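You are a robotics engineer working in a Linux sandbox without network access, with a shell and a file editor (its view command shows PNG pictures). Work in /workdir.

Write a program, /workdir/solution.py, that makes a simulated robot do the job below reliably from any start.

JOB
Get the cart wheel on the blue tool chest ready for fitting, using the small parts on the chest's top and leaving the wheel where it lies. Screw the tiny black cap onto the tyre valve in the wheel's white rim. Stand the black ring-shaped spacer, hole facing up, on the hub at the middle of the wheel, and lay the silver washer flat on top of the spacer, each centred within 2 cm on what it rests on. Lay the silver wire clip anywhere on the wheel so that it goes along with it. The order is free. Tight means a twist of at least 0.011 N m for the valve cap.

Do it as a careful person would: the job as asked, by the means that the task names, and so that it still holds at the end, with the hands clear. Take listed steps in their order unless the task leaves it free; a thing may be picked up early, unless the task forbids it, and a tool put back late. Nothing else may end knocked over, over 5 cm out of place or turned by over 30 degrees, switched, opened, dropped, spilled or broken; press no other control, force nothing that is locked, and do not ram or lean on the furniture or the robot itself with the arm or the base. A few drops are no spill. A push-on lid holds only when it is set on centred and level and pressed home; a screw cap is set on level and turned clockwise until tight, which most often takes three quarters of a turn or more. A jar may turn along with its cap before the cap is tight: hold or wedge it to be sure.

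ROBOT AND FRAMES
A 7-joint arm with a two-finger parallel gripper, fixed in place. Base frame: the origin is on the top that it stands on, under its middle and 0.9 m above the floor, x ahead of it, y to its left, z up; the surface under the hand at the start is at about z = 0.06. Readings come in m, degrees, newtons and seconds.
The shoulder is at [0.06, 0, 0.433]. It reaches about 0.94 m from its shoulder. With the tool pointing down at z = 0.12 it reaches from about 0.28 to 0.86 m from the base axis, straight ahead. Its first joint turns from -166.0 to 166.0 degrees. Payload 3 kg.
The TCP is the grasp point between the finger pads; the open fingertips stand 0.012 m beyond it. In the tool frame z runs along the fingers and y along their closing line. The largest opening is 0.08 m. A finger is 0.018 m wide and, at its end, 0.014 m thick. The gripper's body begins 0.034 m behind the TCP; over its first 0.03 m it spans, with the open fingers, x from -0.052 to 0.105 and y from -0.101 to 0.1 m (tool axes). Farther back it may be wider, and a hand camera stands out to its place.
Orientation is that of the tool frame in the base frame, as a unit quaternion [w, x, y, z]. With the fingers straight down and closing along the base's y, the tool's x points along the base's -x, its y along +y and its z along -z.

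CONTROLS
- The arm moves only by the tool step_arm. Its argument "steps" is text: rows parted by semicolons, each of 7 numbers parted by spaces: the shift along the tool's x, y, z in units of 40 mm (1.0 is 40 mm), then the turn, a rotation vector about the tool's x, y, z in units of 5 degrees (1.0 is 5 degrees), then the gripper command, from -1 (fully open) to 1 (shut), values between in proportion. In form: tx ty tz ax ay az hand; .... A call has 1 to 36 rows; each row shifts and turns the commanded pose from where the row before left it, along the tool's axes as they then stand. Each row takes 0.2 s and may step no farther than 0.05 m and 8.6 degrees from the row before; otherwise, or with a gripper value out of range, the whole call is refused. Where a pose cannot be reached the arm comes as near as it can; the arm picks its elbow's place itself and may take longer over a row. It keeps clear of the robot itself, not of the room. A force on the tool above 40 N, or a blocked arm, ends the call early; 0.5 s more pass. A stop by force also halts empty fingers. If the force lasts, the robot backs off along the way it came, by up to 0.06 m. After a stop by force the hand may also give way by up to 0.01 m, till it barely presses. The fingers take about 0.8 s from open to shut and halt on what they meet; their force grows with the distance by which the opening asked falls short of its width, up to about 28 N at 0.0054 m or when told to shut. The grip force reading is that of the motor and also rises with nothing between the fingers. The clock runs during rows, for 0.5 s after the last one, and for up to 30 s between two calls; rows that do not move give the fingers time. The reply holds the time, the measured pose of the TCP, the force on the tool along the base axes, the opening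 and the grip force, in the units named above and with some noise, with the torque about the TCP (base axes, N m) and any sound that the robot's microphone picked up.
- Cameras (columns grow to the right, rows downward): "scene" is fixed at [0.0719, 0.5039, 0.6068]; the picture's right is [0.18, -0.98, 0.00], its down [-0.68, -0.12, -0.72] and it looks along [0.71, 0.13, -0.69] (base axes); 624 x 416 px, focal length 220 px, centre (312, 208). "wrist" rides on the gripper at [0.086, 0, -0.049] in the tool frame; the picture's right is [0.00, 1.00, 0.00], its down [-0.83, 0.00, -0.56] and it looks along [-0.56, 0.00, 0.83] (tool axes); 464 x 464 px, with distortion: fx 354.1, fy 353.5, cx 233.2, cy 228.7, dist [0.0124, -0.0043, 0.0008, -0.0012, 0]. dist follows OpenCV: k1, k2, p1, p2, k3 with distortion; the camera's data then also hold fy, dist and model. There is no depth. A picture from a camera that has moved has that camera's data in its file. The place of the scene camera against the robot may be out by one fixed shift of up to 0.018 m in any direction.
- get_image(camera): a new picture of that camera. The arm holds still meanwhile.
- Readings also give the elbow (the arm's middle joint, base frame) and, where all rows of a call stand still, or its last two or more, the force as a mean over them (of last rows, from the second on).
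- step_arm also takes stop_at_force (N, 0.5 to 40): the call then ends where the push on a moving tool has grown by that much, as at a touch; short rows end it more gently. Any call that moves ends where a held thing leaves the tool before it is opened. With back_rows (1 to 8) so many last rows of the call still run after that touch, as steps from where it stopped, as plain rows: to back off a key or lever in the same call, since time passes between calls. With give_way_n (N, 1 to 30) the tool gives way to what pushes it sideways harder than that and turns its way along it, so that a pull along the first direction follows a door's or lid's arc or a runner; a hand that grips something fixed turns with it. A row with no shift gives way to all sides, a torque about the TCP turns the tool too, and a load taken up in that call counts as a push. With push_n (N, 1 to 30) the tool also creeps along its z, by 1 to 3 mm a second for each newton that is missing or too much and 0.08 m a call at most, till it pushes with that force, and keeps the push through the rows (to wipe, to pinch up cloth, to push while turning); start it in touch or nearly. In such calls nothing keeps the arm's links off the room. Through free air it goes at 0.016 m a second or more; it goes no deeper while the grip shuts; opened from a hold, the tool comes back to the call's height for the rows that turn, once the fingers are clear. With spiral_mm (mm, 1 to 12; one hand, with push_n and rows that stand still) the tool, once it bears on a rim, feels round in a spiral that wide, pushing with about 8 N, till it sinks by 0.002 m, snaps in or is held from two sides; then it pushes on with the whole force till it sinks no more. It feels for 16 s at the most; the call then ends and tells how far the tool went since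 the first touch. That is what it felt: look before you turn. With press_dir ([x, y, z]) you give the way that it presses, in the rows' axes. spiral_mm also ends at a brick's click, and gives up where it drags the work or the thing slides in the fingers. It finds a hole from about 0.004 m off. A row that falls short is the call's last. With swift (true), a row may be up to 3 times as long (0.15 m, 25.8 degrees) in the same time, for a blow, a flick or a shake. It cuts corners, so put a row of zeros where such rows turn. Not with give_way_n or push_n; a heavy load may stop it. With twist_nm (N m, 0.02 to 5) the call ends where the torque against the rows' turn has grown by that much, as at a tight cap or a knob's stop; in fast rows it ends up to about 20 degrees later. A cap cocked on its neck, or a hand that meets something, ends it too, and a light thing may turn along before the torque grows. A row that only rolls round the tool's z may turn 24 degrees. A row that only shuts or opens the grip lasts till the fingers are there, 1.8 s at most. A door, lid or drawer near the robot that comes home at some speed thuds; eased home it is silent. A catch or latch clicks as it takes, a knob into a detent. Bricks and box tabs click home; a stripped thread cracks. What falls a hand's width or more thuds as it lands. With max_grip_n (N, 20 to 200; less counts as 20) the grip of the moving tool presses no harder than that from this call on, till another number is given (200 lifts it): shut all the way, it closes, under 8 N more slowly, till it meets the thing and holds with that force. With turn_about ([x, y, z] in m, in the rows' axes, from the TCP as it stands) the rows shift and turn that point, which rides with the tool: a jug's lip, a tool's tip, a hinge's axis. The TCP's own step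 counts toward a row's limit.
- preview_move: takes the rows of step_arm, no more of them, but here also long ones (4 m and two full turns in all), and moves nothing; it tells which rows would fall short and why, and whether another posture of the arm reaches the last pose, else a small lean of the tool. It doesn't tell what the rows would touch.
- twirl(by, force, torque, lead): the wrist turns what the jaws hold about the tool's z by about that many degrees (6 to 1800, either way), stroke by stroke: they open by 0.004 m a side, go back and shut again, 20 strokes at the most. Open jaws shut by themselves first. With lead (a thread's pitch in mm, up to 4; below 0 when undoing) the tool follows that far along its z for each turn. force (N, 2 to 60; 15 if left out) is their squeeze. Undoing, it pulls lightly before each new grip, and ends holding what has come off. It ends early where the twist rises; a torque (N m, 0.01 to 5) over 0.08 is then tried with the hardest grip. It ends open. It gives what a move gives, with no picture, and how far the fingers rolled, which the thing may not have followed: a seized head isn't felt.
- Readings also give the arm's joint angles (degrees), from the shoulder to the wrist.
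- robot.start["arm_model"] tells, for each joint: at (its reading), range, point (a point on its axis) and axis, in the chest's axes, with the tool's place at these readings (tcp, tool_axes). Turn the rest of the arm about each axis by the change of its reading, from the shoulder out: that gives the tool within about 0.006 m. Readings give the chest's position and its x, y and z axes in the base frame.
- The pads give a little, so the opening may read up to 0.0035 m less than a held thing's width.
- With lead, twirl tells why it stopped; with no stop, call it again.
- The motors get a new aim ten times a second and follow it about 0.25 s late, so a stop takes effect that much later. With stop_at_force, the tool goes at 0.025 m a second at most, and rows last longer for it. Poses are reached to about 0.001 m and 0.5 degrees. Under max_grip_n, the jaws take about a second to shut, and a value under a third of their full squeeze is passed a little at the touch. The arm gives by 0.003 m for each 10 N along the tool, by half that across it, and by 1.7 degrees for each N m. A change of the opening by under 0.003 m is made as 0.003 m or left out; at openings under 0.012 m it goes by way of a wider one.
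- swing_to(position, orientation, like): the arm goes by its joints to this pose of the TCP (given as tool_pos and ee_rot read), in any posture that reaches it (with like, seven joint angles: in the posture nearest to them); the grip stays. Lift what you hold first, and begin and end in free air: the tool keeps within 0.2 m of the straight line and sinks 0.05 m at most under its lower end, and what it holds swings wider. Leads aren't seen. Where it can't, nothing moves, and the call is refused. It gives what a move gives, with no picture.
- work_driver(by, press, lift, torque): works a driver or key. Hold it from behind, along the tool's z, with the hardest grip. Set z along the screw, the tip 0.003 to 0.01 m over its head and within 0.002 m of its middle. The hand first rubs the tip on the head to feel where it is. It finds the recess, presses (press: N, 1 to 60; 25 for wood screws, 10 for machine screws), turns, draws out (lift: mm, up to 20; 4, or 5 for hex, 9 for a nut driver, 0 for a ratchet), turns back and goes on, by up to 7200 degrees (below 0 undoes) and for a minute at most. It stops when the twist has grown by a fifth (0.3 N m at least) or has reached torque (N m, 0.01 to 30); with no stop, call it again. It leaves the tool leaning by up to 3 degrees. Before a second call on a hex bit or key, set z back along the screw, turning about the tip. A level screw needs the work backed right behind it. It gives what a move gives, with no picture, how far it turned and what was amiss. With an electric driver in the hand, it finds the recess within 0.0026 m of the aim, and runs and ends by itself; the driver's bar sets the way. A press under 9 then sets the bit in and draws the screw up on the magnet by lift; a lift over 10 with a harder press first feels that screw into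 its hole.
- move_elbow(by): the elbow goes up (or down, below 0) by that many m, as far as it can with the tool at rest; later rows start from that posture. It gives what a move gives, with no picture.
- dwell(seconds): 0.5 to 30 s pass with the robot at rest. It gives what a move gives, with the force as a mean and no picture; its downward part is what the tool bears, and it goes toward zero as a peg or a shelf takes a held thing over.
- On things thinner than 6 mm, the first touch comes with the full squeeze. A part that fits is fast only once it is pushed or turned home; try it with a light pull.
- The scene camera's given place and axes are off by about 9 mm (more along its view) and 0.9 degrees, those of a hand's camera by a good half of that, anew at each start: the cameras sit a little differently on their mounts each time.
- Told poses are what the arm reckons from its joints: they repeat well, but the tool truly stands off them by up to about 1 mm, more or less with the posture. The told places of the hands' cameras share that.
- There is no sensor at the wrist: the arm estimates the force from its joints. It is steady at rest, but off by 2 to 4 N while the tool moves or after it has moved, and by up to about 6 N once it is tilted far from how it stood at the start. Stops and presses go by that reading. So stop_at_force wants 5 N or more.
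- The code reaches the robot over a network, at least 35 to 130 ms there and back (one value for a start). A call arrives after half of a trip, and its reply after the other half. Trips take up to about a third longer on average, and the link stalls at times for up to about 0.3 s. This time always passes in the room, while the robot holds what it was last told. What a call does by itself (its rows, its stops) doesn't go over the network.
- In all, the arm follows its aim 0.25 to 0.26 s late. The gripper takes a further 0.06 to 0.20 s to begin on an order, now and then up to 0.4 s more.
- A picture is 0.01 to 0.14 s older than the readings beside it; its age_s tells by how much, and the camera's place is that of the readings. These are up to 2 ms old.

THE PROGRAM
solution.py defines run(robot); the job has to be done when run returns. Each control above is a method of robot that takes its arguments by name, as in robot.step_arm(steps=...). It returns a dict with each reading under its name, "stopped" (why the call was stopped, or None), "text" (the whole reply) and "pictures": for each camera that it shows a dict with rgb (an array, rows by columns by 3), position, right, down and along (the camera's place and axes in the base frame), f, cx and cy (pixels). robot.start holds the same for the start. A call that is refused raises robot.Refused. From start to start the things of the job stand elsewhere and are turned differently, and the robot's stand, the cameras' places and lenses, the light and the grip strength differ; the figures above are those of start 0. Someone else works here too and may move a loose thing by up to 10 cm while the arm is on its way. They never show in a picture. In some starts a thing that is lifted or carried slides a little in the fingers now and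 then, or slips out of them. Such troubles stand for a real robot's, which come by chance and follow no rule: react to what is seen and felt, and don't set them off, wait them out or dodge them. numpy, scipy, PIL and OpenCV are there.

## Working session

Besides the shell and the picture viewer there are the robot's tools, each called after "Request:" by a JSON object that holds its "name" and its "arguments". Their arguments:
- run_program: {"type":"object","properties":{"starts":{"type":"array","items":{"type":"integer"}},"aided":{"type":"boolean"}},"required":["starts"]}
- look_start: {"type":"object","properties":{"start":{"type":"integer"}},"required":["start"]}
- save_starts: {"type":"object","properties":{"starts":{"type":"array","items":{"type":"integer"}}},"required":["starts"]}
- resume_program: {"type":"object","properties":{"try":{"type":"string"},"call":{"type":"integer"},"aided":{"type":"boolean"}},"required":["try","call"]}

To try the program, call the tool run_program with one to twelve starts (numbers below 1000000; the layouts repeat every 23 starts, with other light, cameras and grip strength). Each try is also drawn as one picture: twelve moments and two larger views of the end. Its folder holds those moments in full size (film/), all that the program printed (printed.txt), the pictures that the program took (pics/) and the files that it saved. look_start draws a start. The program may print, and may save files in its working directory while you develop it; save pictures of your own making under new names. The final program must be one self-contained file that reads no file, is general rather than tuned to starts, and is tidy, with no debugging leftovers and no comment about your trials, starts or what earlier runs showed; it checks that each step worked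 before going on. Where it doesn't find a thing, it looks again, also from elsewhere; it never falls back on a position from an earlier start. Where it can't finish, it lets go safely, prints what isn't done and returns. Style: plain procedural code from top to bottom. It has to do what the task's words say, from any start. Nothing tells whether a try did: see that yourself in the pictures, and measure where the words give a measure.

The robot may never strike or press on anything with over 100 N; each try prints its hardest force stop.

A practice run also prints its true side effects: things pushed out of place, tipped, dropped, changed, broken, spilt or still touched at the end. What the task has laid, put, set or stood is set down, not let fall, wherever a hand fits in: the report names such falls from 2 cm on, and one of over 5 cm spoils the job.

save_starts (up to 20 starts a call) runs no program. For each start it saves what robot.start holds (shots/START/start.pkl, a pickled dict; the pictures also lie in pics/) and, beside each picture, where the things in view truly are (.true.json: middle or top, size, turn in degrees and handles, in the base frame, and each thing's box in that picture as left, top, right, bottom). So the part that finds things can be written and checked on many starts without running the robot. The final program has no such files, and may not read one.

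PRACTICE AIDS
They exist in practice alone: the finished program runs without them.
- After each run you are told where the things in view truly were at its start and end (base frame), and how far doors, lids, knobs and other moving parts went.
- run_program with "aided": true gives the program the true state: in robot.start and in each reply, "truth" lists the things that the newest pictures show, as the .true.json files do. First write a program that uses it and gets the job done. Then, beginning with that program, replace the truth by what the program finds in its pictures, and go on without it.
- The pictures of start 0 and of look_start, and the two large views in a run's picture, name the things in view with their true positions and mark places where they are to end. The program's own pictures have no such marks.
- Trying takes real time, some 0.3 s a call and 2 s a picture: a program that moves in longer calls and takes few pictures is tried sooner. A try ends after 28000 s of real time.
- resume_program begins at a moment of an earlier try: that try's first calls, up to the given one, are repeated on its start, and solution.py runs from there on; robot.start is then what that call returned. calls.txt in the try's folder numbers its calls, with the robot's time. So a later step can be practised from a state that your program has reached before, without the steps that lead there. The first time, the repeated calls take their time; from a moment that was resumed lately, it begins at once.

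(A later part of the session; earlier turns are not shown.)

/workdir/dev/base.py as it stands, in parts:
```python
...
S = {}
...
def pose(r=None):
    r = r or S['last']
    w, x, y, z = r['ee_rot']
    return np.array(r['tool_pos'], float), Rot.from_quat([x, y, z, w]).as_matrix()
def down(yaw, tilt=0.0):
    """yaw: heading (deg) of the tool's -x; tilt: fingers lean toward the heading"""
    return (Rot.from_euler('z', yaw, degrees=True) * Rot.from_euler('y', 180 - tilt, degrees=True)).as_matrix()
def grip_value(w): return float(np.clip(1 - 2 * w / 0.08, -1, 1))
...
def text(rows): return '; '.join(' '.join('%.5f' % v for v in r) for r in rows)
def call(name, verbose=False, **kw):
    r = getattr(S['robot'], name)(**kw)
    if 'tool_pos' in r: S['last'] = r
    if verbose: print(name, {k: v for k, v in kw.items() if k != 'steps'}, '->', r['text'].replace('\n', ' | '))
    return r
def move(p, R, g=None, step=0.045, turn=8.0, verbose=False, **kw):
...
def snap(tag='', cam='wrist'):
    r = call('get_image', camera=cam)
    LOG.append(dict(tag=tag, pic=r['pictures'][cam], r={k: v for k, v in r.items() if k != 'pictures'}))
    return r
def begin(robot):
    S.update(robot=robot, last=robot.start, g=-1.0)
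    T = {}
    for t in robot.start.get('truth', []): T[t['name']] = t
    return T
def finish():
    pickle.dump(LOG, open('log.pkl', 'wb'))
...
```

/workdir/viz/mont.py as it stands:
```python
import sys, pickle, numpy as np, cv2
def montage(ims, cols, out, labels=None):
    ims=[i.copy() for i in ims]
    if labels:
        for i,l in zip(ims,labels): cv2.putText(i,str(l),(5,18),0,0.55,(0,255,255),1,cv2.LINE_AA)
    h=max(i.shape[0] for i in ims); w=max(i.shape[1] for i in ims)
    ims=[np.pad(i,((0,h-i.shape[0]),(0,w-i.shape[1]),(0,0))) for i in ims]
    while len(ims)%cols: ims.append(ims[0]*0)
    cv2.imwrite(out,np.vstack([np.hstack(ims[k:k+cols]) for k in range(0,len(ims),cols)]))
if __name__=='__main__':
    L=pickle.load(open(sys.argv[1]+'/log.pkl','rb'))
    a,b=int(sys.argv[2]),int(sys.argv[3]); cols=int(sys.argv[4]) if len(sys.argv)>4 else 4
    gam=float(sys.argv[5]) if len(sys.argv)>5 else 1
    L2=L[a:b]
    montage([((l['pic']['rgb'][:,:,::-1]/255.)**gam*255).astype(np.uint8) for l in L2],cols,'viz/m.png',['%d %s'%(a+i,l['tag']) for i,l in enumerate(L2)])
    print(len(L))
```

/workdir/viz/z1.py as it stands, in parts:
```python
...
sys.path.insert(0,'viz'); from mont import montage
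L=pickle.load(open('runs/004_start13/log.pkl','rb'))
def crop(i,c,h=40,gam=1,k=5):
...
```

View /workdir/viz/m.png

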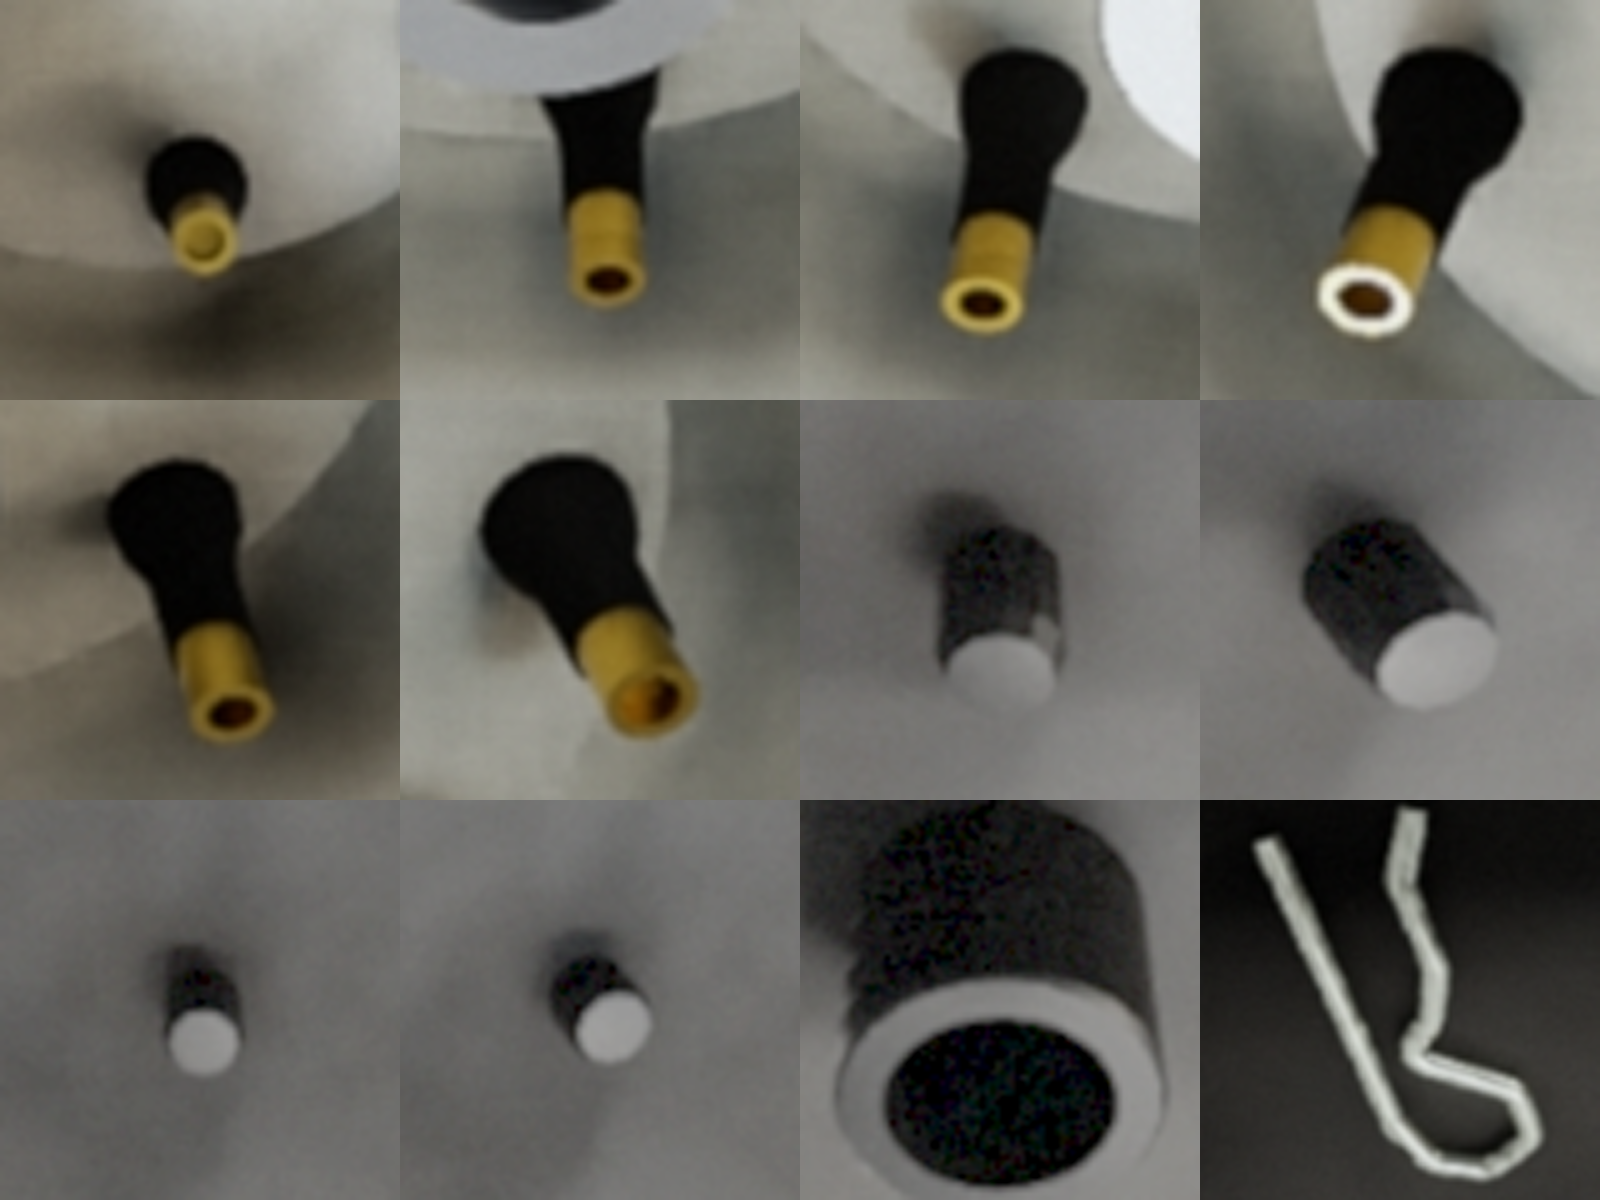

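```bash
cd /workdir; cat > dev/cam.py <<'E'
import numpy as np, cv2
from scipy.spatial.transform import Rotation as Rot
from scipy.ndimage import map_coordinates, gaussian_filter1d
from scipy.optimize import least_squares
np.set_printoptions(precision=4, suppress=True, linewidth=160)
def frame(pic, fix=None):
    A = np.column_stack([pic['right'], pic['down'], pic['along']]); c = np.array(pic['position'], float)
    if fix is None: return c, A
    return c + A @ fix[:3], A @ Rot.from_rotvec(fix[3:6]).as_matrix()
def KD(pic):
    return np.array([[pic['f'], 0, pic['cx']], [0, pic.get('fy', pic['f']), pic['cy']], [0, 0, 1.]]), np.array(pic.get('dist', np.zeros(5)), float)
def project(pic, P, fix=None):
    c, A = frame(pic, fix); Q = (np.asarray(P, float) - c) @ A
    x, y = Q[..., 0] / Q[..., 2], Q[..., 1] / Q[..., 2]
    K, (k1, k2, p1, p2, k3) = KD(pic); r2 = x * x + y * y; g = 1 + r2 * (k1 + r2 * (k2 + r2 * k3))
    return np.stack([K[0, 0] * (x * g + 2 * p1 * x * y + p2 * (r2 + 2 * x * x)) + K[0, 2], K[1, 1] * (y * g + p1 * (r2 + 2 * y * y) + 2 * p2 * x * y) + K[1, 2]], -1)
def rays(pic, uv):
    K, D = KD(pic); n = cv2.undistortPoints(np.asarray(uv, float).reshape(-1, 1, 2), K, D).reshape(-1, 2)
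    return np.c_[n, np.ones(len(n))]
def hit(pic, n, z, fix=None):
    c, A = frame(pic, fix); d = n @ A.T
    return c + d * ((z - c[2]) / d[:, 2])[:, None]
def circle(c, r, n=72):
    a = np.arange(n) * 2 * np.pi / n
    return np.asarray(c) + r * np.c_[np.cos(a), np.sin(a), 0 * a]
def edges(pic, img, c, r, sign, reach, fix=None, n=72):
    uv = project(pic, circle(c, r, n), fix); t = np.roll(uv, -1, 0) - np.roll(uv, 1, 0)
    nr = np.c_[t[:, 1], -t[:, 0]]; nr /= np.linalg.norm(nr, axis=1)[:, None]
    nr *= np.sign(((uv - uv.mean(0)) * nr).sum())
    s = np.arange(-reach - 2, reach + 2.01, 0.25); g = uv[:, None] + s[None, :, None] * nr[:, None]
    v = map_coordinates(img, [g[..., 1], g[..., 0]], order=1, mode='nearest')
    d = sign * gaussian_filter1d(v, 3, axis=1, order=1, mode='nearest')[:, 8:-8] * 4; s = s[8:-8]
    k = d.argmax(1); ok = (k > 0) & (k < len(s) - 1) & (uv.min(1) > 3) & (uv.max(1) < 460); k = np.clip(k, 1, len(s) - 2); i = np.arange(n)
    off = s[k] + 0.125 * (d[i, k + 1] - d[i, k - 1]) / np.maximum(2 * d[i, k] - d[i, k + 1] - d[i, k - 1], 1e-6)
    ok &= d[i, k] > 0.25 * np.median(d[i, k])
    return (uv + off[:, None] * nr)[ok]
E
cat > viz/ba1.py <<'E'
import sys; sys.path[:0]=['dev','viz']
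from cam import *; import pickle; from mont import montage
L=pickle.load(open('runs/004_start13/log.pkl','rb'))[:7]
P=[l['pic'] for l in L]
G=[p['rgb'].astype(float).mean(2) for p in P]
tips={1:(243-40+204/5,310-40+241/5),2:(247-40+207/5,320-40+280/5),3:(168-40+181/5,305-40+304/5),4:(112-40+165/5,248-40+299/5),5:(318-40+232/5,286-40+312/5),6:(354-40+248/5,220-40+301/5)}
base={1:(243-40+196/5,310-40+187/5),3:(168-40+224/5,305-40+98/5),4:(112-40+248/5,248-40+112/5),5:(318-40+175/5,286-40+115/5),6:(354-40+160/5,220-40+125/5)}
x=np.r_[np.zeros(6),0.451,-0.155,0.13,0.082,0.145,0.008,0.016, 0.50,-0.16,0.135,0.5,-0.16,0.11, 0,0]
for it,reach in enumerate((25,10,4,3)):
    obs=[]
    for i,p in enumerate(P):
        obs.append((i,0,rays(p,edges(p,G[i],[*x[6:8],x[8]],x[9],-1,reach,x[:6],144))))
        obs.append((i,1,rays(p,edges(p,G[i],[*x[6:8],x[10]],x[11],1,min(reach,12),x[:6],36))))
    def res(x,show=False):
        o=[]
        for i,k,n in obs:
            z,r=(x[8],x[9]) if k==0 else (x[10],x[11])
            h=hit(P[i],n,z,x[:6]); e=(np.linalg.norm(h[:,:2]-x[6:8]-(x[19:21] if k else 0),axis=1)-r)*1000
            if show: print(i,k,len(e),e.mean().round(3),e.std().round(3))
            o.append(e)
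        for i,uv in tips.items():
            e=(project(P[i],x[13:16],x[:6])-uv+0.4); o.append(e)
            if show: print('tip',e)
        for i,uv in base.items(): o.append((project(P[i],x[16:19],x[:6])-uv+0.4)*0.1)
        return np.concatenate(o)
    x=least_squares(res,x,loss='soft_l1',f_scale=0.3,x_scale=0.001).x
    print(x)
res(x,True)
print('valve',np.linalg.norm(x[13:15]-x[6:8]),np.degrees(np.arctan2(*(x[13:15]-x[6:8])[::-1])),np.linalg.norm(x[16:18]-x[6:8]))
fix=x[:6]
# other measures
def tri(obs):
    return least_squares(lambda q:np.concatenate([project(P[i],q,fix)-uv for i,uv in obs.items()]),[.45,-.15,.12]).x
print('bolt',tri({1:(743-464,165),2:(1240-928,129),3:(1736-1392,208),4:(132,619-464),}))
for i,uv in ((2,(1023-928,190)),(2,(1298-928,190)),(6,(1022-928,650-464)),(6,(1296-928,650-464))):
    for z in (0.10,0.105,0.11,0.115): print(z,np.linalg.norm(hit(P[i],rays(P[i],[uv]),z,fix)[0,:2]-x[6:8]),end=' ')
    print()
for i in (1,2,5,6):
    e=edges(P[i],G[i],[*x[6:8],x[10]],0.016,1,4,fix); print('hub outer',np.median(np.linalg.norm(hit(P[i],rays(P[i],e),x[10],fix)[:,:2]-x[6:8],axis=1)))
e=edges(P[1],G[1],[*x[6:8],x[8]],x[9],-1,3,fix,360); h=hit(P[1],rays(P[1],e),x[8],fix)[:,:2]-x[6:8]
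rr=np.linalg.norm(h,axis=1); F=np.abs(np.fft.rfft(rr-rr.mean()))/180; print(len(rr),F.argsort()[::-1][:3],np.sort(F)[::-1][:3]*1000)
np.save('viz/fix13.npy',fix)
E
python3 viz/ba1.py
```

```text
[ 0.0002 -0.     -0.0044 -0.0042  0.0019  0.0132  0.451  -0.155   0.1332  0.0823  0.142   0.0087  0.0021  0.5015 -0.1681  0.1325  0.5016 -0.1681  0.1053
 -0.0001  0.0001]
[ 0.0003  0.     -0.0045 -0.004   0.0018  0.0133  0.451  -0.155   0.1332  0.0823  0.142   0.0087 -4.6366  0.5015 -0.1681  0.1325  0.5017 -0.1681  0.1053
 -0.0001  0.0001]
[  0.0003   0.      -0.0045  -0.004    0.0018   0.0133   0.451   -0.155    0.1332   0.0823   0.142    0.0087 -18.8221   0.5015  -0.1681   0.1325   0.5016
  -0.1681   0.1053  -0.0001   0.0001]
[ 0.0003  0.     -0.0045 -0.004   0.0018  0.0133  0.451  -0.155   0.1332  0.0823  0.142   0.0087  0.0229  0.5015 -0.1681  0.1325  0.5016 -0.1681  0.1053
 -0.0001  0.0001]
0 0 144 0.04 0.17
0 1 36 -0.134 0.119
1 0 144 -0.033 0.186
1 1 36 -0.042 0.264
2 0 144 -0.044 0.309
2 1 36 0.019 0.291
3 0 144 -0.036 0.099
3 1 36 0.033 0.102
4 0 144 0.222 0.249
4 1 36 0.084 0.236
5 0 144 -0.034 0.109
5 1 36 -0.005 0.206
6 0 144 -0.048 0.163
6 1 36 0.022 0.216
tip [-0.8653  0.0074]
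tip [0.0369 0.5093]
tip [0.6189 0.068 ]
tip [ 0.8903 -0.3433]
tip [-0.0871  0.1093]
tip [ 0.4531 -0.1676]
valve 0.05209335117010539 -14.563962302342983 0.052290723433711495
bolt [ 0.4909 -0.0882 -0.0613]
0.1 0.06381275281600826 0.105 0.062213488648537735 0.11 0.06076981658176933 0.115 0.05949306459275253 
0.1 0.06377466118917374 0.105 0.062100592057809705 0.11 0.06058412344310313 0.115 0.05923736023920955 
0.1 0.06324581363856227 0.105 0.061796993642677524 0.11 0.060501298949909146 0.115 0.059368756066328285 
0.1 0.06388839580606637 0.105 0.06235314197268701 0.11 0.06097140389425971 0.115 0.05975383214142193 
hub outer 0.016473447936011947
hub outer 0.01598123077782543
hub outer 0.01632079930343079
hub outer 0.01628096858204562
360 [ 1 48 96] [0.2498 0.0655 0.0178]
```

```bash
cd /workdir
cat > dev/e2.py <<'E'
def hold(g, n=1, **kw):
    S['g'] = g
    return call('step_arm', True, steps=text([[0,0,0,0,0,0,g]] * n), **kw)
def run(robot):
    T = begin(robot)
    c = np.array([0.71, 0.04, 0.066]); R = down(0)
    move(c + [0, 0, 0.2], R)
    move(c + [0, 0, 0.05], R, grip_value(0.03)); snap('pre')
    move([c[0], c[1], 0.080], R); snap('low')
    call('dwell', True, seconds=0.5)
    r = move([c[0], c[1], 0.066], R, step=0.002, stop_at_force=6, verbose=True); snap('touch')
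    call('dwell', True, seconds=0.5)
    move([c[0], c[1], 0.076], R); 
    move([c[0], c[1], 0.076], R); snap('at')
    hold(1, max_grip_n=20); snap('grip')
    move([c[0], c[1], 0.10], R, verbose=True); snap('lift')
    move([c[0], c[1], 0.2], R)
    v = np.array([0.5015, -0.1681, 0.1325]); R = down(-14)
    move(v + [0, 0, 0.07], R); snap('over')
    move(v + [0, 0, 0.02], R);
    move(v + [0, 0, 0.02], R, verbose=True); snap('near')
    finish()
E
cat dev/base.py dev/e2.py > solution.py
```

```text
(no output)
```

Request:
{"name": "run_program", "arguments": {"starts": [13], "aided": true}}

```text
start 13: the program ran to its end; ended at 19 s after 22 calls; force stops 0; side effects: valve cap is still touched; picture: runs/005_start13/film.png
truly, at the start (base frame, m): cart wheel middle [0.451, -0.155, 0.103], turned -14.0 degrees; wheel spacer middle [0.723, -0.031, 0.071], turned 98.0 degrees; axle washer middle [0.753, -0.085, 0.061], turned -125.0 degrees; axle clip middle [0.736, -0.213, 0.061], turned 90.0 degrees; valve cap middle [0.71, 0.04, 0.066], turned 90.0 degrees; top tool chest drawer middle [0.6, -0.01, -0.03], slid to 0.0 (shut 0.0, open 0.375)
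truly, at the end (base frame, m): cart wheel middle [0.451, -0.155, 0.103], turned -14.0 degrees; wheel spacer middle [0.723, -0.031, 0.071], turned 98.0 degrees; axle washer middle [0.753, -0.085, 0.061], turned -125.0 degrees; valve cap middle [0.502, -0.168, 0.142], turned 76.0 degrees; top tool chest drawer middle [0.6, -0.01, -0.03], slid to 0.0 (shut 0.0, open 0.375); second tool chest drawer middle [0.6, -0.01, -0.126], slid to 0.0 (shut 0.0, open 0.375); third tool chest drawer middle [0.6, -0.01, -0.223], slid to 0.0 (shut 0.0, open 0.375)
truly, parts that move: top tool chest drawer slides from 0 (shut) to 375 (open) mm: 0 at the start, 0 to 0 on the way, 0 at the end; second tool chest drawer slides from 0 (shut) to 375 (open) mm: 0 at the start, 0 to 0 on the way, 0 at the end; third tool chest drawer slides from 0 (shut) to 375 (open) mm: 0 at the start, 0 to 0 on the way, 0 at the end; fourth tool chest drawer slides from 0 (shut) to 375 (open) mm: 0 at the start, 0 to 0 on the way, 0 at the end
0.09, 0.06, 0.07] | gripper_width: 0.0296 | grip_force: 0.2 | joint angles: [15.3, 51.9, -12.0, 98.3, 18.3, 31.4, -8.0] | elbow: [0.3519, 0.0622, 0.5651] | chest position: [-0.0, -0.0001, 0.433] | chest axes: [[1.0, 0.0, 0.0], [0.0, 1.0, 0.0], [0.0, 0.0, 1.0]]
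move err mm [-0.3  0.  -0.3] deg [0.     0.2292 0.4584] J [15.5, 51.6, -12.3, 98.2, 18.1, 32.3, -7.2] t 9.6
move err mm [-0.2 -0.1 -0.3] deg [ 0.1146  0.2292 -0.1146] J [15.5, 51.6, -12.2, 98.2, 18.0, 32.3, -7.7] t 10.4
step_arm {'max_grip_n': 20} -> time_s: 12.3 | tool_pos: [0.7102, 0.0396, 0.0768] | ee_rot: [-0.001, -0.001, 1.0, 0.0] | ft_force: [-1.3, -1.3, 2.5] | mean force: [-1.16, -1.25, 1.46] | torque: [0.21, 0.06, -0.01] | gripper_width: 0.0094 | grip_force: 19.3 | joint angles: [15.5, 51.5, -12.2, 98.2, 18.0, 32.4, -7.7] | elbow: [0.3509, 0.0621, 0.567] | joints allow a turn about the tool's z of: [150.0, -240.0] | chest position: [-0.0, -0.0001, 0.433] | chest axes: [[1.0, 0.0, 0.0001], [0.0, 1.0, 0.0], [-0.0001, 0.0, 1.0]]
step_arm {} -> time_s: 13.3 | tool_pos: [0.7099, 0.0404, 0.0989] | ee_rot: [-0.001, -0.001, 1.0, 0.0] | ft_force: [-1.4, -2.2, 0.0] | torque: [0.12, -0.06, 0.04] | gripper_width: 0.0094 | grip_force: 19.4 | joint angles: [16.0, 48.5, -12.8, 99.8, 17.4, 33.8, -7.3] | elbow: [0.3439, 0.062, 0.582] | joints allow a turn about the tool's z of: [150.0, -240.0] | chest position: [-0.0, -0.0001, 0.433] | chest axes: [[1.0, 0.0, 0.0], [0.0, 1.0, 0.0], [0.0, 0.0, 1.0]]
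move err mm [-0.1  0.4 -1.1] deg [-0.      0.1146 -0.1146] J [16.0, 48.5, -12.8, 99.8, 17.4, 33.8, -7.3] t 13.3
move err mm [-0.6  0.6  0.5] deg [-0.     -0.1146 -0.1146] J [18.1, 36.3, -15.7, 103.9, 13.9, 41.6, -5.2] t 14.7
move err mm [-0.8  0.4 -0.1] deg [-0.1697 -0.4412  0.1363] J [6.1, 13.8, -24.9, 142.8, 14.4, 24.9, -17.2] t 16.7
move err mm [-0.3 -0.1  0.4] deg [0.2555 0.1996 0.1363] J [3.8, 22.4, -20.9, 140.7, 23.1, 19.9, -23.4] t 17.8
step_arm {} -> time_s: 18.6 | tool_pos: [0.5023, -0.1682, 0.1526] | ee_rot: [-0.002, 0.123, 0.992, -0.002] | ft_force: [-2.6, -1.7, 0.8] | torque: [0.19, -0.09, 0.11] | gripper_width: 0.0094 | grip_force: 19.1 | joint angles: [3.9, 22.6, -20.9, 140.5, 23.1, 20.0, -23.3] | elbow: [0.2542, -0.016, 0.695] | joints allow a turn about the tool's z of: [170.0, -250.0] | chest position: [-0.0, -0.0001, 0.433] | chest axes: [[1.0, 0.0, 0.0], [0.0, 1.0, 0.0], [0.0, 0.0, 1.0]]
move err mm [ 0.8 -0.1  0.1] deg [0.2555 0.1996 0.1363] J [3.9, 22.6, -20.9, 140.5, 23.1, 20.0, -23.3] t 18.6
```

```bash
cd /workdir; sed -e 's/| elbow.*//' runs/005_start13/printed.txt | head -9; python3 viz/mont.py runs/005_start13 0 16 4 0.6
```

```text
move err mm [ 0.3  0.3 -0.1] deg [0.     0.1146 0.    ] J [19.4, 30.0, -17.6, 103.4, 11.7, 48.5, -3.7] t 2.0
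move err mm [-0.5 -0.4 -0.7] deg [-0.      0.2292 -0.1146] J [16.6, 46.4, -13.7, 100.8, 17.4, 35.0, -7.4] t 3.4
move err mm [ 0.3 -1.1  0.3] deg [-0.1146 -0.4584 -0.1146] J [15.4, 50.8, -12.2, 98.9, 18.2, 31.8, -8.0] t 4.5
dwell {'seconds': 0.5} -> time_s: 5.7 | tool_pos: [0.7102, 0.0391, 0.0803] | ee_rot: [0.003, -0.001, 1.0, 0.001] | ft_force: [0.4, -1.3, -1.0] | mean force: [0.29, -1.42, -1.05] | torque: [0.12, 0.2, 0.02] | gripper_width: 0.0296 | grip_force: 0.0 | joint angles: [15.4, 50.8, -12.2, 98.9, 18.2, 31.8, -8.0] 
step_arm {'stop_at_force': 6} -> time_s: 7.5 | tool_pos: [0.7103, 0.0401, 0.0728] | ee_rot: [0.003, -0.001, 1.0, 0.0] | ft_force: [-1.3, -0.1, 0.8] | torque: [0.1, 0.07, 0.06] | gripper_width: 0.0296 | grip_force: 0.0 | joint angles: [15.3, 51.9, -12.0, 98.3, 18.3, 31.5, -7.9] 
STOPPED stopped in row 6: the force on the tool changed by as much as was asked; the commanded pose now lies on the row's line, as far along as the tool got
move err mm [0.3 0.1 6.8] deg [-0.     -0.3438 -0.1146] J [15.3, 51.9, -12.0, 98.3, 18.3, 31.5, -7.9] t 7.5
dwell {'seconds': 0.5} -> time_s: 8.7 | tool_pos: [0.7104, 0.04, 0.0728] | ee_rot: [0.003, -0.001, 1.0, 0.001] | ft_force: [-1.0, -0.1, 0.5] | mean force: [-1.18, -0.1, 0.49] | torque: [0.09, 0.06, 0.07] | gripper_width: 0.0296 | grip_force: 0.2 | joint angles: [15.3, 51.9, -12.0, 98.3, 18.3, 31.4, -8.0] 
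move err mm [-0.3  0.  -0.3] deg [0.     0.2292 0.4584] J [15.5, 51.6, -12.3, 98.2, 18.1, 32.3, -7.2] t 9.6
8
```

View /workdir/viz/m.png

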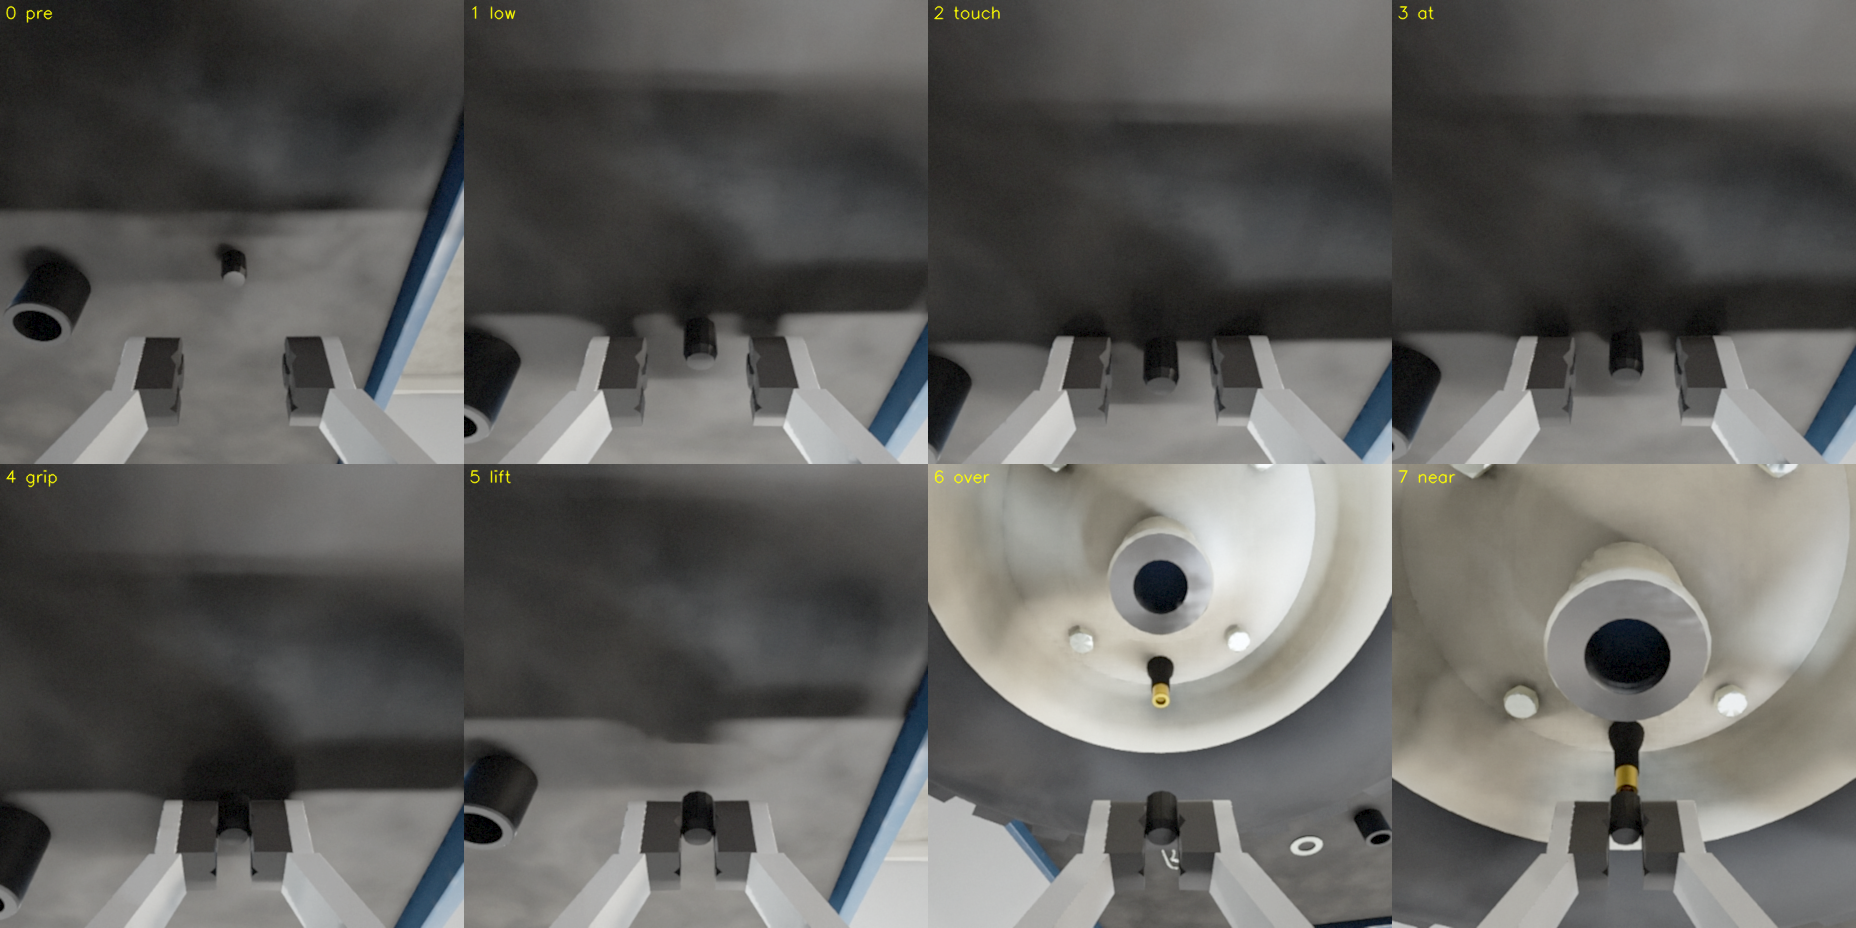

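```bash
cd /workdir; cat >> dev/base.py <<'E'
def hold(g, n=1, verbose=True, **kw):
    S['g'] = g
    return call('step_arm', verbose, steps=text([[0,0,0,0,0,0,g]] * n), **kw)
E
python3 - <<'E'
s=open('/workdir/dev/base.py').read()
s=s.replace("r['text'].replace('\\n', ' | '))","' | '.join(l for l in r['text'].split('\\n') if not l.startswith(('elbow', 'chest', 'joints allow'))))")
open('/workdir/dev/base.py','w').write(s)
E
cat > dev/e3.py <<'E'
def run(robot):
    T = begin(robot); S['g'] = 1
    p0, R0 = pose()
    def show(t):
        p, R = pose(); print(t, R0.T @ (p - p0) * 1000, np.degrees(Rot.from_matrix(R0.T @ R).as_rotvec()).round(2), S['last']['ft_force'])
    for i in range(4): hold(1, verbose=False); show('zero')
    for i in range(2): call('dwell', seconds=1); show('dwell')
    for d in ([.3,0,0],)*5 + ([-.3,0,0],)*5 + ([0,.3,0],)*4+([0,-.3,0],)*4 + ([0,0,-10],[0,0,10])*3+([10,0,0],[-10,0,0])*2:
        call('step_arm', steps=text([[*(np.array(d) / 40), 0, 0, 0, 1]])); show(str(d))
    for i in range(4): call('step_arm', steps=text([[0,0,0,0,0,4,1]])); show('roll')
    for i in range(4): call('step_arm', steps=text([[0,0,0,0,0,-4,1]])); show('roll')
E
cat dev/base.py dev/e3.py > solution.py
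```

```text
(no output)
```

Request:
{"name": "resume_program", "arguments": {"try": "runs/005_start13", "call": 21, "aided": true}}

```text
start 13: the program ran to its end; ended at 54 s after 42 calls; force stops 0; side effects: valve cap is still touched; picture: runs/006_start13/film.png
truly, at the start (base frame, m): cart wheel middle [0.451, -0.155, 0.103], turned -14.0 degrees; wheel spacer middle [0.723, -0.031, 0.071], turned 98.0 degrees; axle washer middle [0.753, -0.085, 0.061], turned -125.0 degrees; axle clip middle [0.736, -0.213, 0.061], turned 90.0 degrees; valve cap middle [0.71, 0.04, 0.066], turned 90.0 degrees; top tool chest drawer middle [0.6, -0.01, -0.03], slid to 0.0 (shut 0.0, open 0.375)
truly, at the end (base frame, m): cart wheel middle [0.451, -0.155, 0.103], turned -14.0 degrees; wheel spacer middle [0.723, -0.031, 0.071], turned 98.0 degrees; axle washer middle [0.753, -0.085, 0.061], turned -125.0 degrees; valve cap middle [0.502, -0.168, 0.142], turned 76.0 degrees; top tool chest drawer middle [0.6, -0.01, -0.03], slid to 0.0 (shut 0.0, open 0.375); second tool chest drawer middle [0.6, -0.01, -0.126], slid to 0.0 (shut 0.0, open 0.375); third tool chest drawer middle [0.6, -0.01, -0.223], slid to 0.0 (shut 0.0, open 0.375)
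truly, parts that move: top tool chest drawer slides from 0 (shut) to 375 (open) mm: 0 at the start, 0 to 0 on the way, 0 at the end; second tool chest drawer slides from 0 (shut) to 375 (open) mm: 0 at the start, 0 to 0 on the way, 0 at the end; third tool chest drawer slides from 0 (shut) to 375 (open) mm: 0 at the start, 0 to 0 on the way, 0 at the end; fourth tool chest drawer slides from 0 (shut) to 375 (open) mm: 0 at the start, 0 to 0 on the way, 0 at the end
6, 0.7]
dwell [-0.0241 -0.0974 -0.0997] [0. 0. 0.] [-2.8, -1.6, 0.8]
[0.3, 0, 0] [-0.0241 -0.0974 -0.0997] [0. 0. 0.] [-2.8, -1.6, 0.7]
[0.3, 0, 0] [ 0.9191 -0.8491  0.307 ] [0. 0. 0.] [-2.2, -2.3, 0.0]
[0.3, 0, 0] [ 0.9435 -0.7522  0.3066] [0. 0. 0.] [-2.1, -2.2, -0.1]
[0.3, 0, 0] [1.4797 0.1429 0.0045] [0. 0. 0.] [0.0, -3.4, 1.7]
[0.3, 0, 0] [ 2.3999 -0.2943  0.2097] [0. 0. 0.] [0.4, -2.5, 0.6]
[-0.3, 0, 0] [ 2.3029 -0.2699  0.2092] [0. 0. 0.] [0.3, -2.4, 0.4]
[-0.3, 0, 0] [1.4072 0.2643 0.0037] [0. 0. 0.] [-0.6, -1.2, -0.2]
[-0.3, 0, 0] [1.4797 0.1429 0.0045] [0. 0. 0.] [-0.6, -1.0, -0.3]
[-0.3, 0, 0] [ 0.9194 -0.8496  0.207 ] [0. 0. 0.] [0.4, -0.4, 0.0]
[-0.3, 0, 0] [ 0.9439 -0.7526  0.2066] [0. 0. 0.] [0.4, -0.3, -0.2]
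[0, 0.3, 0] [0. 0. 0.] [0. 0. 0.] [-1.2, -1.1, 0.8]
[0, 0.3, 0] [0.4612 0.6064 0.1989] [0. 0. 0.] [-0.8, -0.1, 0.1]
[0, 0.3, 0] [0.5582 0.582  0.1993] [0. 0. 0.] [-0.7, -0.3, 0.2]
[0, 0.3, 0] [0.5582 0.582  0.1993] [0. 0. 0.] [-0.7, -0.1, 0.1]
[0, -0.3, 0] [0.5582 0.582  0.1993] [0. 0. 0.] [-0.5, -0.3, 0.0]
[0, -0.3, 0] [0.5582 0.582  0.1993] [0. 0. 0.] [-0.6, -0.2, 0.1]
[0, -0.3, 0] [0.5582 0.582  0.1993] [0. 0. 0.] [-0.7, -0.2, 0.3]
[0, -0.3, 0] [ 0.0952 -0.4354  0.3023] [0. 0. 0.] [-0.2, -1.0, 0.0]
[0, 0, -10] [ 0.4209 -0.5533 -9.6962] [-0.01 -0.11 -0.13] [-0.5, -0.7, 1.3]
[0, 0, 10] [ 0.7001 -0.4832  0.7046] [0. 0. 0.] [-2.8, 0.1, 2.1]
[0, 0, -10] [ 1.4402 -0.6045 -9.8925] [-0.   -0.   -0.13] [-0.1, -2.2, -0.5]
[0, 0, 10] [ 0.7015 -0.4849  0.3046] [0. 0. 0.] [-1.8, -2.4, 1.7]
[0, 0, -10] [ 1.0739 -0.8194 -9.2928] [-0.   -0.   -0.13] [-1.4, -0.6, -1.7]
[0, 0, 10] [ 0.2647 -0.5812  0.3035] [0. 0. 0.] [-0.6, -2.5, 0.4]
[10, 0, 0] [10.0147  0.058   0.6346] [-0.01 -0.11  0.  ] [-0.4, -0.8, 0.5]
[-10, 0, 0] [ 0.6042 -0.0469  0.6023] [0. 0. 0.] [0.5, -1.8, 1.3]
[10, 0, 0] [10.4758 -0.1619  0.4372] [-0.01 -0.11  0.  ] [0.2, -1.2, 0.5]
[-10, 0, 0] [ 0.3376 -0.2898  0.4025] [0. 0. 0.] [-1.5, 0.0, -1.0]
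roll [ 0.7245 -0.3862  0.7043] [-0.15  0.06 19.8 ] [-1.0, -2.6, 1.0]
roll [ 0.5794 -0.5566  0.5045] [-0.4   0.14 39.97] [-1.1, -0.5, -0.8]
roll [ 0.7    -0.8964  0.5064] [-0.56  0.1  60.02] [0.2, -0.3, 0.6]
roll [ 0.7471 -0.7002  1.0057] [-0.12 -0.14 79.75] [-0.4, -2.4, 0.3]
roll [ 0.6265 -0.3604  1.0038] [-0.08  0.04 59.6 ] [-0.2, -2.3, 0.4]
roll [ 0.7269 -0.3893  0.0043] [-0.05  0.1  39.61] [-1.3, -1.5, -0.1]
roll [0.6289 0.0496 0.502 ] [ 0.08  0.03 19.58] [-1.4, -2.1, 2.6]
roll [ 0.143  -0.6533  0.4034] [-0.27 -0.31 -0.24] [0.4, -0.4, -0.7]
```

```bash
cd /workdir; cat > dev/e4.py <<'E'
def tr(r): print('   TRUTH', [t for t in r.get('truth', []) if t['name'] == 'valve cap'])
def run(robot):
    T = begin(robot); S['g'] = 1
    call('step_arm', True, steps=text([[0.5/40, 0, 0, 0, 0, 0, 1]]))
    r = call('step_arm', True, steps=text([[0, 0, 1/40, 0, 0, 0, 1]] * 12), stop_at_force=5); tr(snap('touch'))
    call('dwell', True, seconds=0.5)
    for i in range(4):
        r = call('twirl', True, by=360, force=10, torque=0.02, lead=0.8); tr(snap('twirl'))
    finish()
E
cat dev/base.py dev/e4.py > solution.py
```

```text
(no output)
```

Request:
{"name": "resume_program", "arguments": {"try": "runs/005_start13", "call": 21, "aided": true}}

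```text
start 13: the program ran to its end; ended at 251 s after 12 calls; force stops 0; side effects: none; picture: runs/007_start13/film.png
truly, at the start (base frame, m): cart wheel middle [0.451, -0.155, 0.103], turned -14.0 degrees; wheel spacer middle [0.723, -0.031, 0.071], turned 98.0 degrees; axle washer middle [0.753, -0.085, 0.061], turned -125.0 degrees; axle clip middle [0.736, -0.213, 0.061], turned 90.0 degrees; valve cap middle [0.71, 0.04, 0.066], turned 90.0 degrees; top tool chest drawer middle [0.6, -0.01, -0.03], slid to 0.0 (shut 0.0, open 0.375)
truly, at the end (base frame, m): cart wheel middle [0.451, -0.155, 0.103], turned -14.0 degrees; wheel spacer middle [0.723, -0.031, 0.071], turned 98.0 degrees; axle washer middle [0.753, -0.085, 0.061], turned -125.0 degrees; valve cap middle [0.502, -0.167, 0.132], turned 24.0 degrees; top tool chest drawer middle [0.6, -0.01, -0.03], slid to 0.0 (shut 0.0, open 0.375); second tool chest drawer middle [0.6, -0.01, -0.126], slid to 0.0 (shut 0.0, open 0.375); third tool chest drawer middle [0.6, -0.01, -0.223], slid to 0.0 (shut 0.0, open 0.375)
truly, parts that move: top tool chest drawer slides from 0 (shut) to 375 (open) mm: 0 at the start, 0 to 0 on the way, 0 at the end; second tool chest drawer slides from 0 (shut) to 375 (open) mm: 0 at the start, 0 to 0 on the way, 0 at the end; third tool chest drawer slides from 0 (shut) to 375 (open) mm: 0 at the start, 0 to 0 on the way, 0 at the end
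 | tool_pos: [0.5014, -0.1684, 0.1495] | ee_rot: [-0.002, 0.123, 0.992, -0.002] | ft_force: [0.4, -1.0, 1.1] | mean force: [0.41, -1.04, 1.13] | torque: [0.18, 0.04, 0.16] | gripper_width: 0.0094 | grip_force: 18.9 | joint angles: [3.5, 23.0, -20.4, 140.5, 23.5, 19.5, -23.7]
twirl {'by': 360, 'force': 10, 'torque': 0.02, 'lead': 0.8} -> time_s: 94.6 | tool_pos: [0.5013, -0.1675, 0.1483] | ee_rot: [-0.002, 0.068, 0.998, -0.004] | ft_force: [0.6, -0.9, 0.9] | mean force: [0.48, -1.14, 1.04] | torque: [0.26, 0.22, 0.29] | gripper_width: 0.0168 | grip_force: 0.2 | joint angles: [-7.7, 21.8, -10.9, 141.3, 11.6, 17.8, -21.1] | fingers rolled: 360.0 | strokes: 12
   TRUTH [{'name': 'valve cap', 'centre': [0.502, -0.167, 0.133], 'size': [0.01, 0.009, 0.012], 'yaw': 69.0, 'tilt': 0, 'foot_top_z': [0.127, 0.139]}]
twirl {'by': 360, 'force': 10, 'torque': 0.02, 'lead': 0.8} -> time_s: 167.0 | tool_pos: [0.5015, -0.1672, 0.1466] | ee_rot: [-0.007, 0.014, 1.0, -0.01] | ft_force: [0.2, -0.3, 0.2] | mean force: [0.1, 0.07, 0.34] | torque: [0.15, 0.19, 0.12] | gripper_width: 0.0145 | grip_force: 0.2 | joint angles: [-13.9, 21.6, -5.8, 141.2, 2.7, 17.6, -20.3] | fingers rolled: 340.0 | strokes: 11
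   TRUTH [{'name': 'valve cap', 'centre': [0.502, -0.167, 0.132], 'size': [0.01, 0.009, 0.012], 'yaw': 59.0, 'tilt': 0, 'foot_top_z': [0.126, 0.138]}]
twirl {'by': 360, 'force': 10, 'torque': 0.02, 'lead': 0.8} -> time_s: 237.1 | tool_pos: [0.5016, -0.1671, 0.1463] | ee_rot: [-0.004, -0.12, 0.993, -0.007] | ft_force: [-1.6, -0.9, -0.2] | mean force: [-1.64, -0.91, -0.12] | torque: [0.1, -0.13, 0.13] | gripper_width: 0.0143 | grip_force: 0.0 | joint angles: [-18.9, 21.6, -1.7, 141.4, -1.5, 17.1, -32.8] | fingers rolled: 339.0 | strokes: 11
   TRUTH [{'name': 'valve cap', 'centre': [0.502, -0.167, 0.132], 'size': [0.01, 0.009, 0.012], 'yaw': 73.0, 'tilt': 0, 'foot_top_z': [0.126, 0.138]}]
twirl {'by': 360, 'force': 10, 'torque': 0.02, 'lead': 0.8} -> time_s: 250.7 | tool_pos: [0.5018, -0.1671, 0.1463] | ee_rot: [-0.007, -0.212, 0.977, -0.007] | ft_force: [-0.4, 0.1, -1.0] | mean force: [-0.51, 0.12, -1.0] | torque: [0.03, -0.06, 0.02] | gripper_width: 0.0143 | grip_force: 0.0 | joint angles: [-21.4, 21.6, 0.4, 141.2, -4.2, 17.6, -41.5] | fingers rolled: 42.0 | strokes: 2 | stopped: the twist at the wrist rose to the torque asked for
   TRUTH [{'name': 'valve cap', 'centre': [0.502, -0.167, 0.132], 'size': [0.01, 0.009, 0.012], 'yaw': 24.0, 'tilt': 0, 'foot_top_z': [0.126, 0.138]}]
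```

```bash
cd /workdir; d=$(ls -d runs/*/ | tail -1); cat $d/printed.txt; python3 viz/mont.py $d 0 16 4 0.8
```

```text
step_arm {} -> time_s: 19.4 | tool_pos: [0.5013, -0.1682, 0.1526] | ee_rot: [-0.002, 0.123, 0.992, -0.002] | ft_force: [-1.0, -1.8, 0.6] | torque: [0.27, 0.0, 0.09] | gripper_width: 0.0094 | grip_force: 18.9 | joint angles: [3.8, 22.5, -20.9, 140.7, 23.1, 19.8, -23.4]
step_arm {'stop_at_force': 5} -> time_s: 20.9 | tool_pos: [0.5014, -0.1684, 0.1495] | ee_rot: [-0.002, 0.123, 0.992, -0.002] | ft_force: [0.3, -1.1, 1.3] | torque: [0.19, 0.02, 0.17] | gripper_width: 0.0094 | grip_force: 19.8 | joint angles: [3.5, 23.0, -20.5, 140.5, 23.5, 19.5, -23.7] | stopped in row 4: the force on the tool changed by as much as was asked; the commanded pose now lies on the row's line, as far along as the tool got
   TRUTH [{'name': 'valve cap', 'centre': [0.502, -0.168, 0.139], 'size': [0.01, 0.009, 0.012], 'yaw': 76.0, 'tilt': 0, 'foot_top_z': [0.133, 0.145]}]
dwell {'seconds': 0.5} -> time_s: 22.1 | tool_pos: [0.5014, -0.1684, 0.1495] | ee_rot: [-0.002, 0.123, 0.992, -0.002] | ft_force: [0.4, -1.0, 1.1] | mean force: [0.41, -1.04, 1.13] | torque: [0.18, 0.04, 0.16] | gripper_width: 0.0094 | grip_force: 18.9 | joint angles: [3.5, 23.0, -20.4, 140.5, 23.5, 19.5, -23.7]
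twirl {'by': 360, 'force': 10, 'torque': 0.02, 'lead': 0.8} -> time_s: 94.6 | tool_pos: [0.5013, -0.1675, 0.1483] | ee_rot: [-0.002, 0.068, 0.998, -0.004] | ft_force: [0.6, -0.9, 0.9] | mean force: [0.48, -1.14, 1.04] | torque: [0.26, 0.22, 0.29] | gripper_width: 0.0168 | grip_force: 0.2 | joint angles: [-7.7, 21.8, -10.9, 141.3, 11.6, 17.8, -21.1] | fingers rolled: 360.0 | strokes: 12
   TRUTH [{'name': 'valve cap', 'centre': [0.502, -0.167, 0.133], 'size': [0.01, 0.009, 0.012], 'yaw': 69.0, 'tilt': 0, 'foot_top_z': [0.127, 0.139]}]
twirl {'by': 360, 'force': 10, 'torque': 0.02, 'lead': 0.8} -> time_s: 167.0 | tool_pos: [0.5015, -0.1672, 0.1466] | ee_rot: [-0.007, 0.014, 1.0, -0.01] | ft_force: [0.2, -0.3, 0.2] | mean force: [0.1, 0.07, 0.34] | torque: [0.15, 0.19, 0.12] | gripper_width: 0.0145 | grip_force: 0.2 | joint angles: [-13.9, 21.6, -5.8, 141.2, 2.7, 17.6, -20.3] | fingers rolled: 340.0 | strokes: 11
   TRUTH [{'name': 'valve cap', 'centre': [0.502, -0.167, 0.132], 'size': [0.01, 0.009, 0.012], 'yaw': 59.0, 'tilt': 0, 'foot_top_z': [0.126, 0.138]}]
twirl {'by': 360, 'force': 10, 'torque': 0.02, 'lead': 0.8} -> time_s: 237.1 | tool_pos: [0.5016, -0.1671, 0.1463] | ee_rot: [-0.004, -0.12, 0.993, -0.007] | ft_force: [-1.6, -0.9, -0.2] | mean force: [-1.64, -0.91, -0.12] | torque: [0.1, -0.13, 0.13] | gripper_width: 0.0143 | grip_force: 0.0 | joint angles: [-18.9, 21.6, -1.7, 141.4, -1.5, 17.1, -32.8] | fingers rolled: 339.0 | strokes: 11
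   TRUTH [{'name': 'valve cap', 'centre': [0.502, -0.167, 0.132], 'size': [0.01, 0.009, 0.012], 'yaw': 73.0, 'tilt': 0, 'foot_top_z': [0.126, 0.138]}]
twirl {'by': 360, 'force': 10, 'torque': 0.02, 'lead': 0.8} -> time_s: 250.7 | tool_pos: [0.5018, -0.1671, 0.1463] | ee_rot: [-0.007, -0.212, 0.977, -0.007] | ft_force: [-0.4, 0.1, -1.0] | mean force: [-0.51, 0.12, -1.0] | torque: [0.03, -0.06, 0.02] | gripper_width: 0.0143 | grip_force: 0.0 | joint angles: [-21.4, 21.6, 0.4, 141.2, -4.2, 17.6, -41.5] | fingers rolled: 42.0 | strokes: 2 | stopped: the twist at the wrist rose to the torque asked for
   TRUTH [{'name': 'valve cap', 'centre': [0.502, -0.167, 0.132], 'size': [0.01, 0.009, 0.012], 'yaw': 24.0, 'tilt': 0, 'foot_top_z': [0.126, 0.138]}]
5
```

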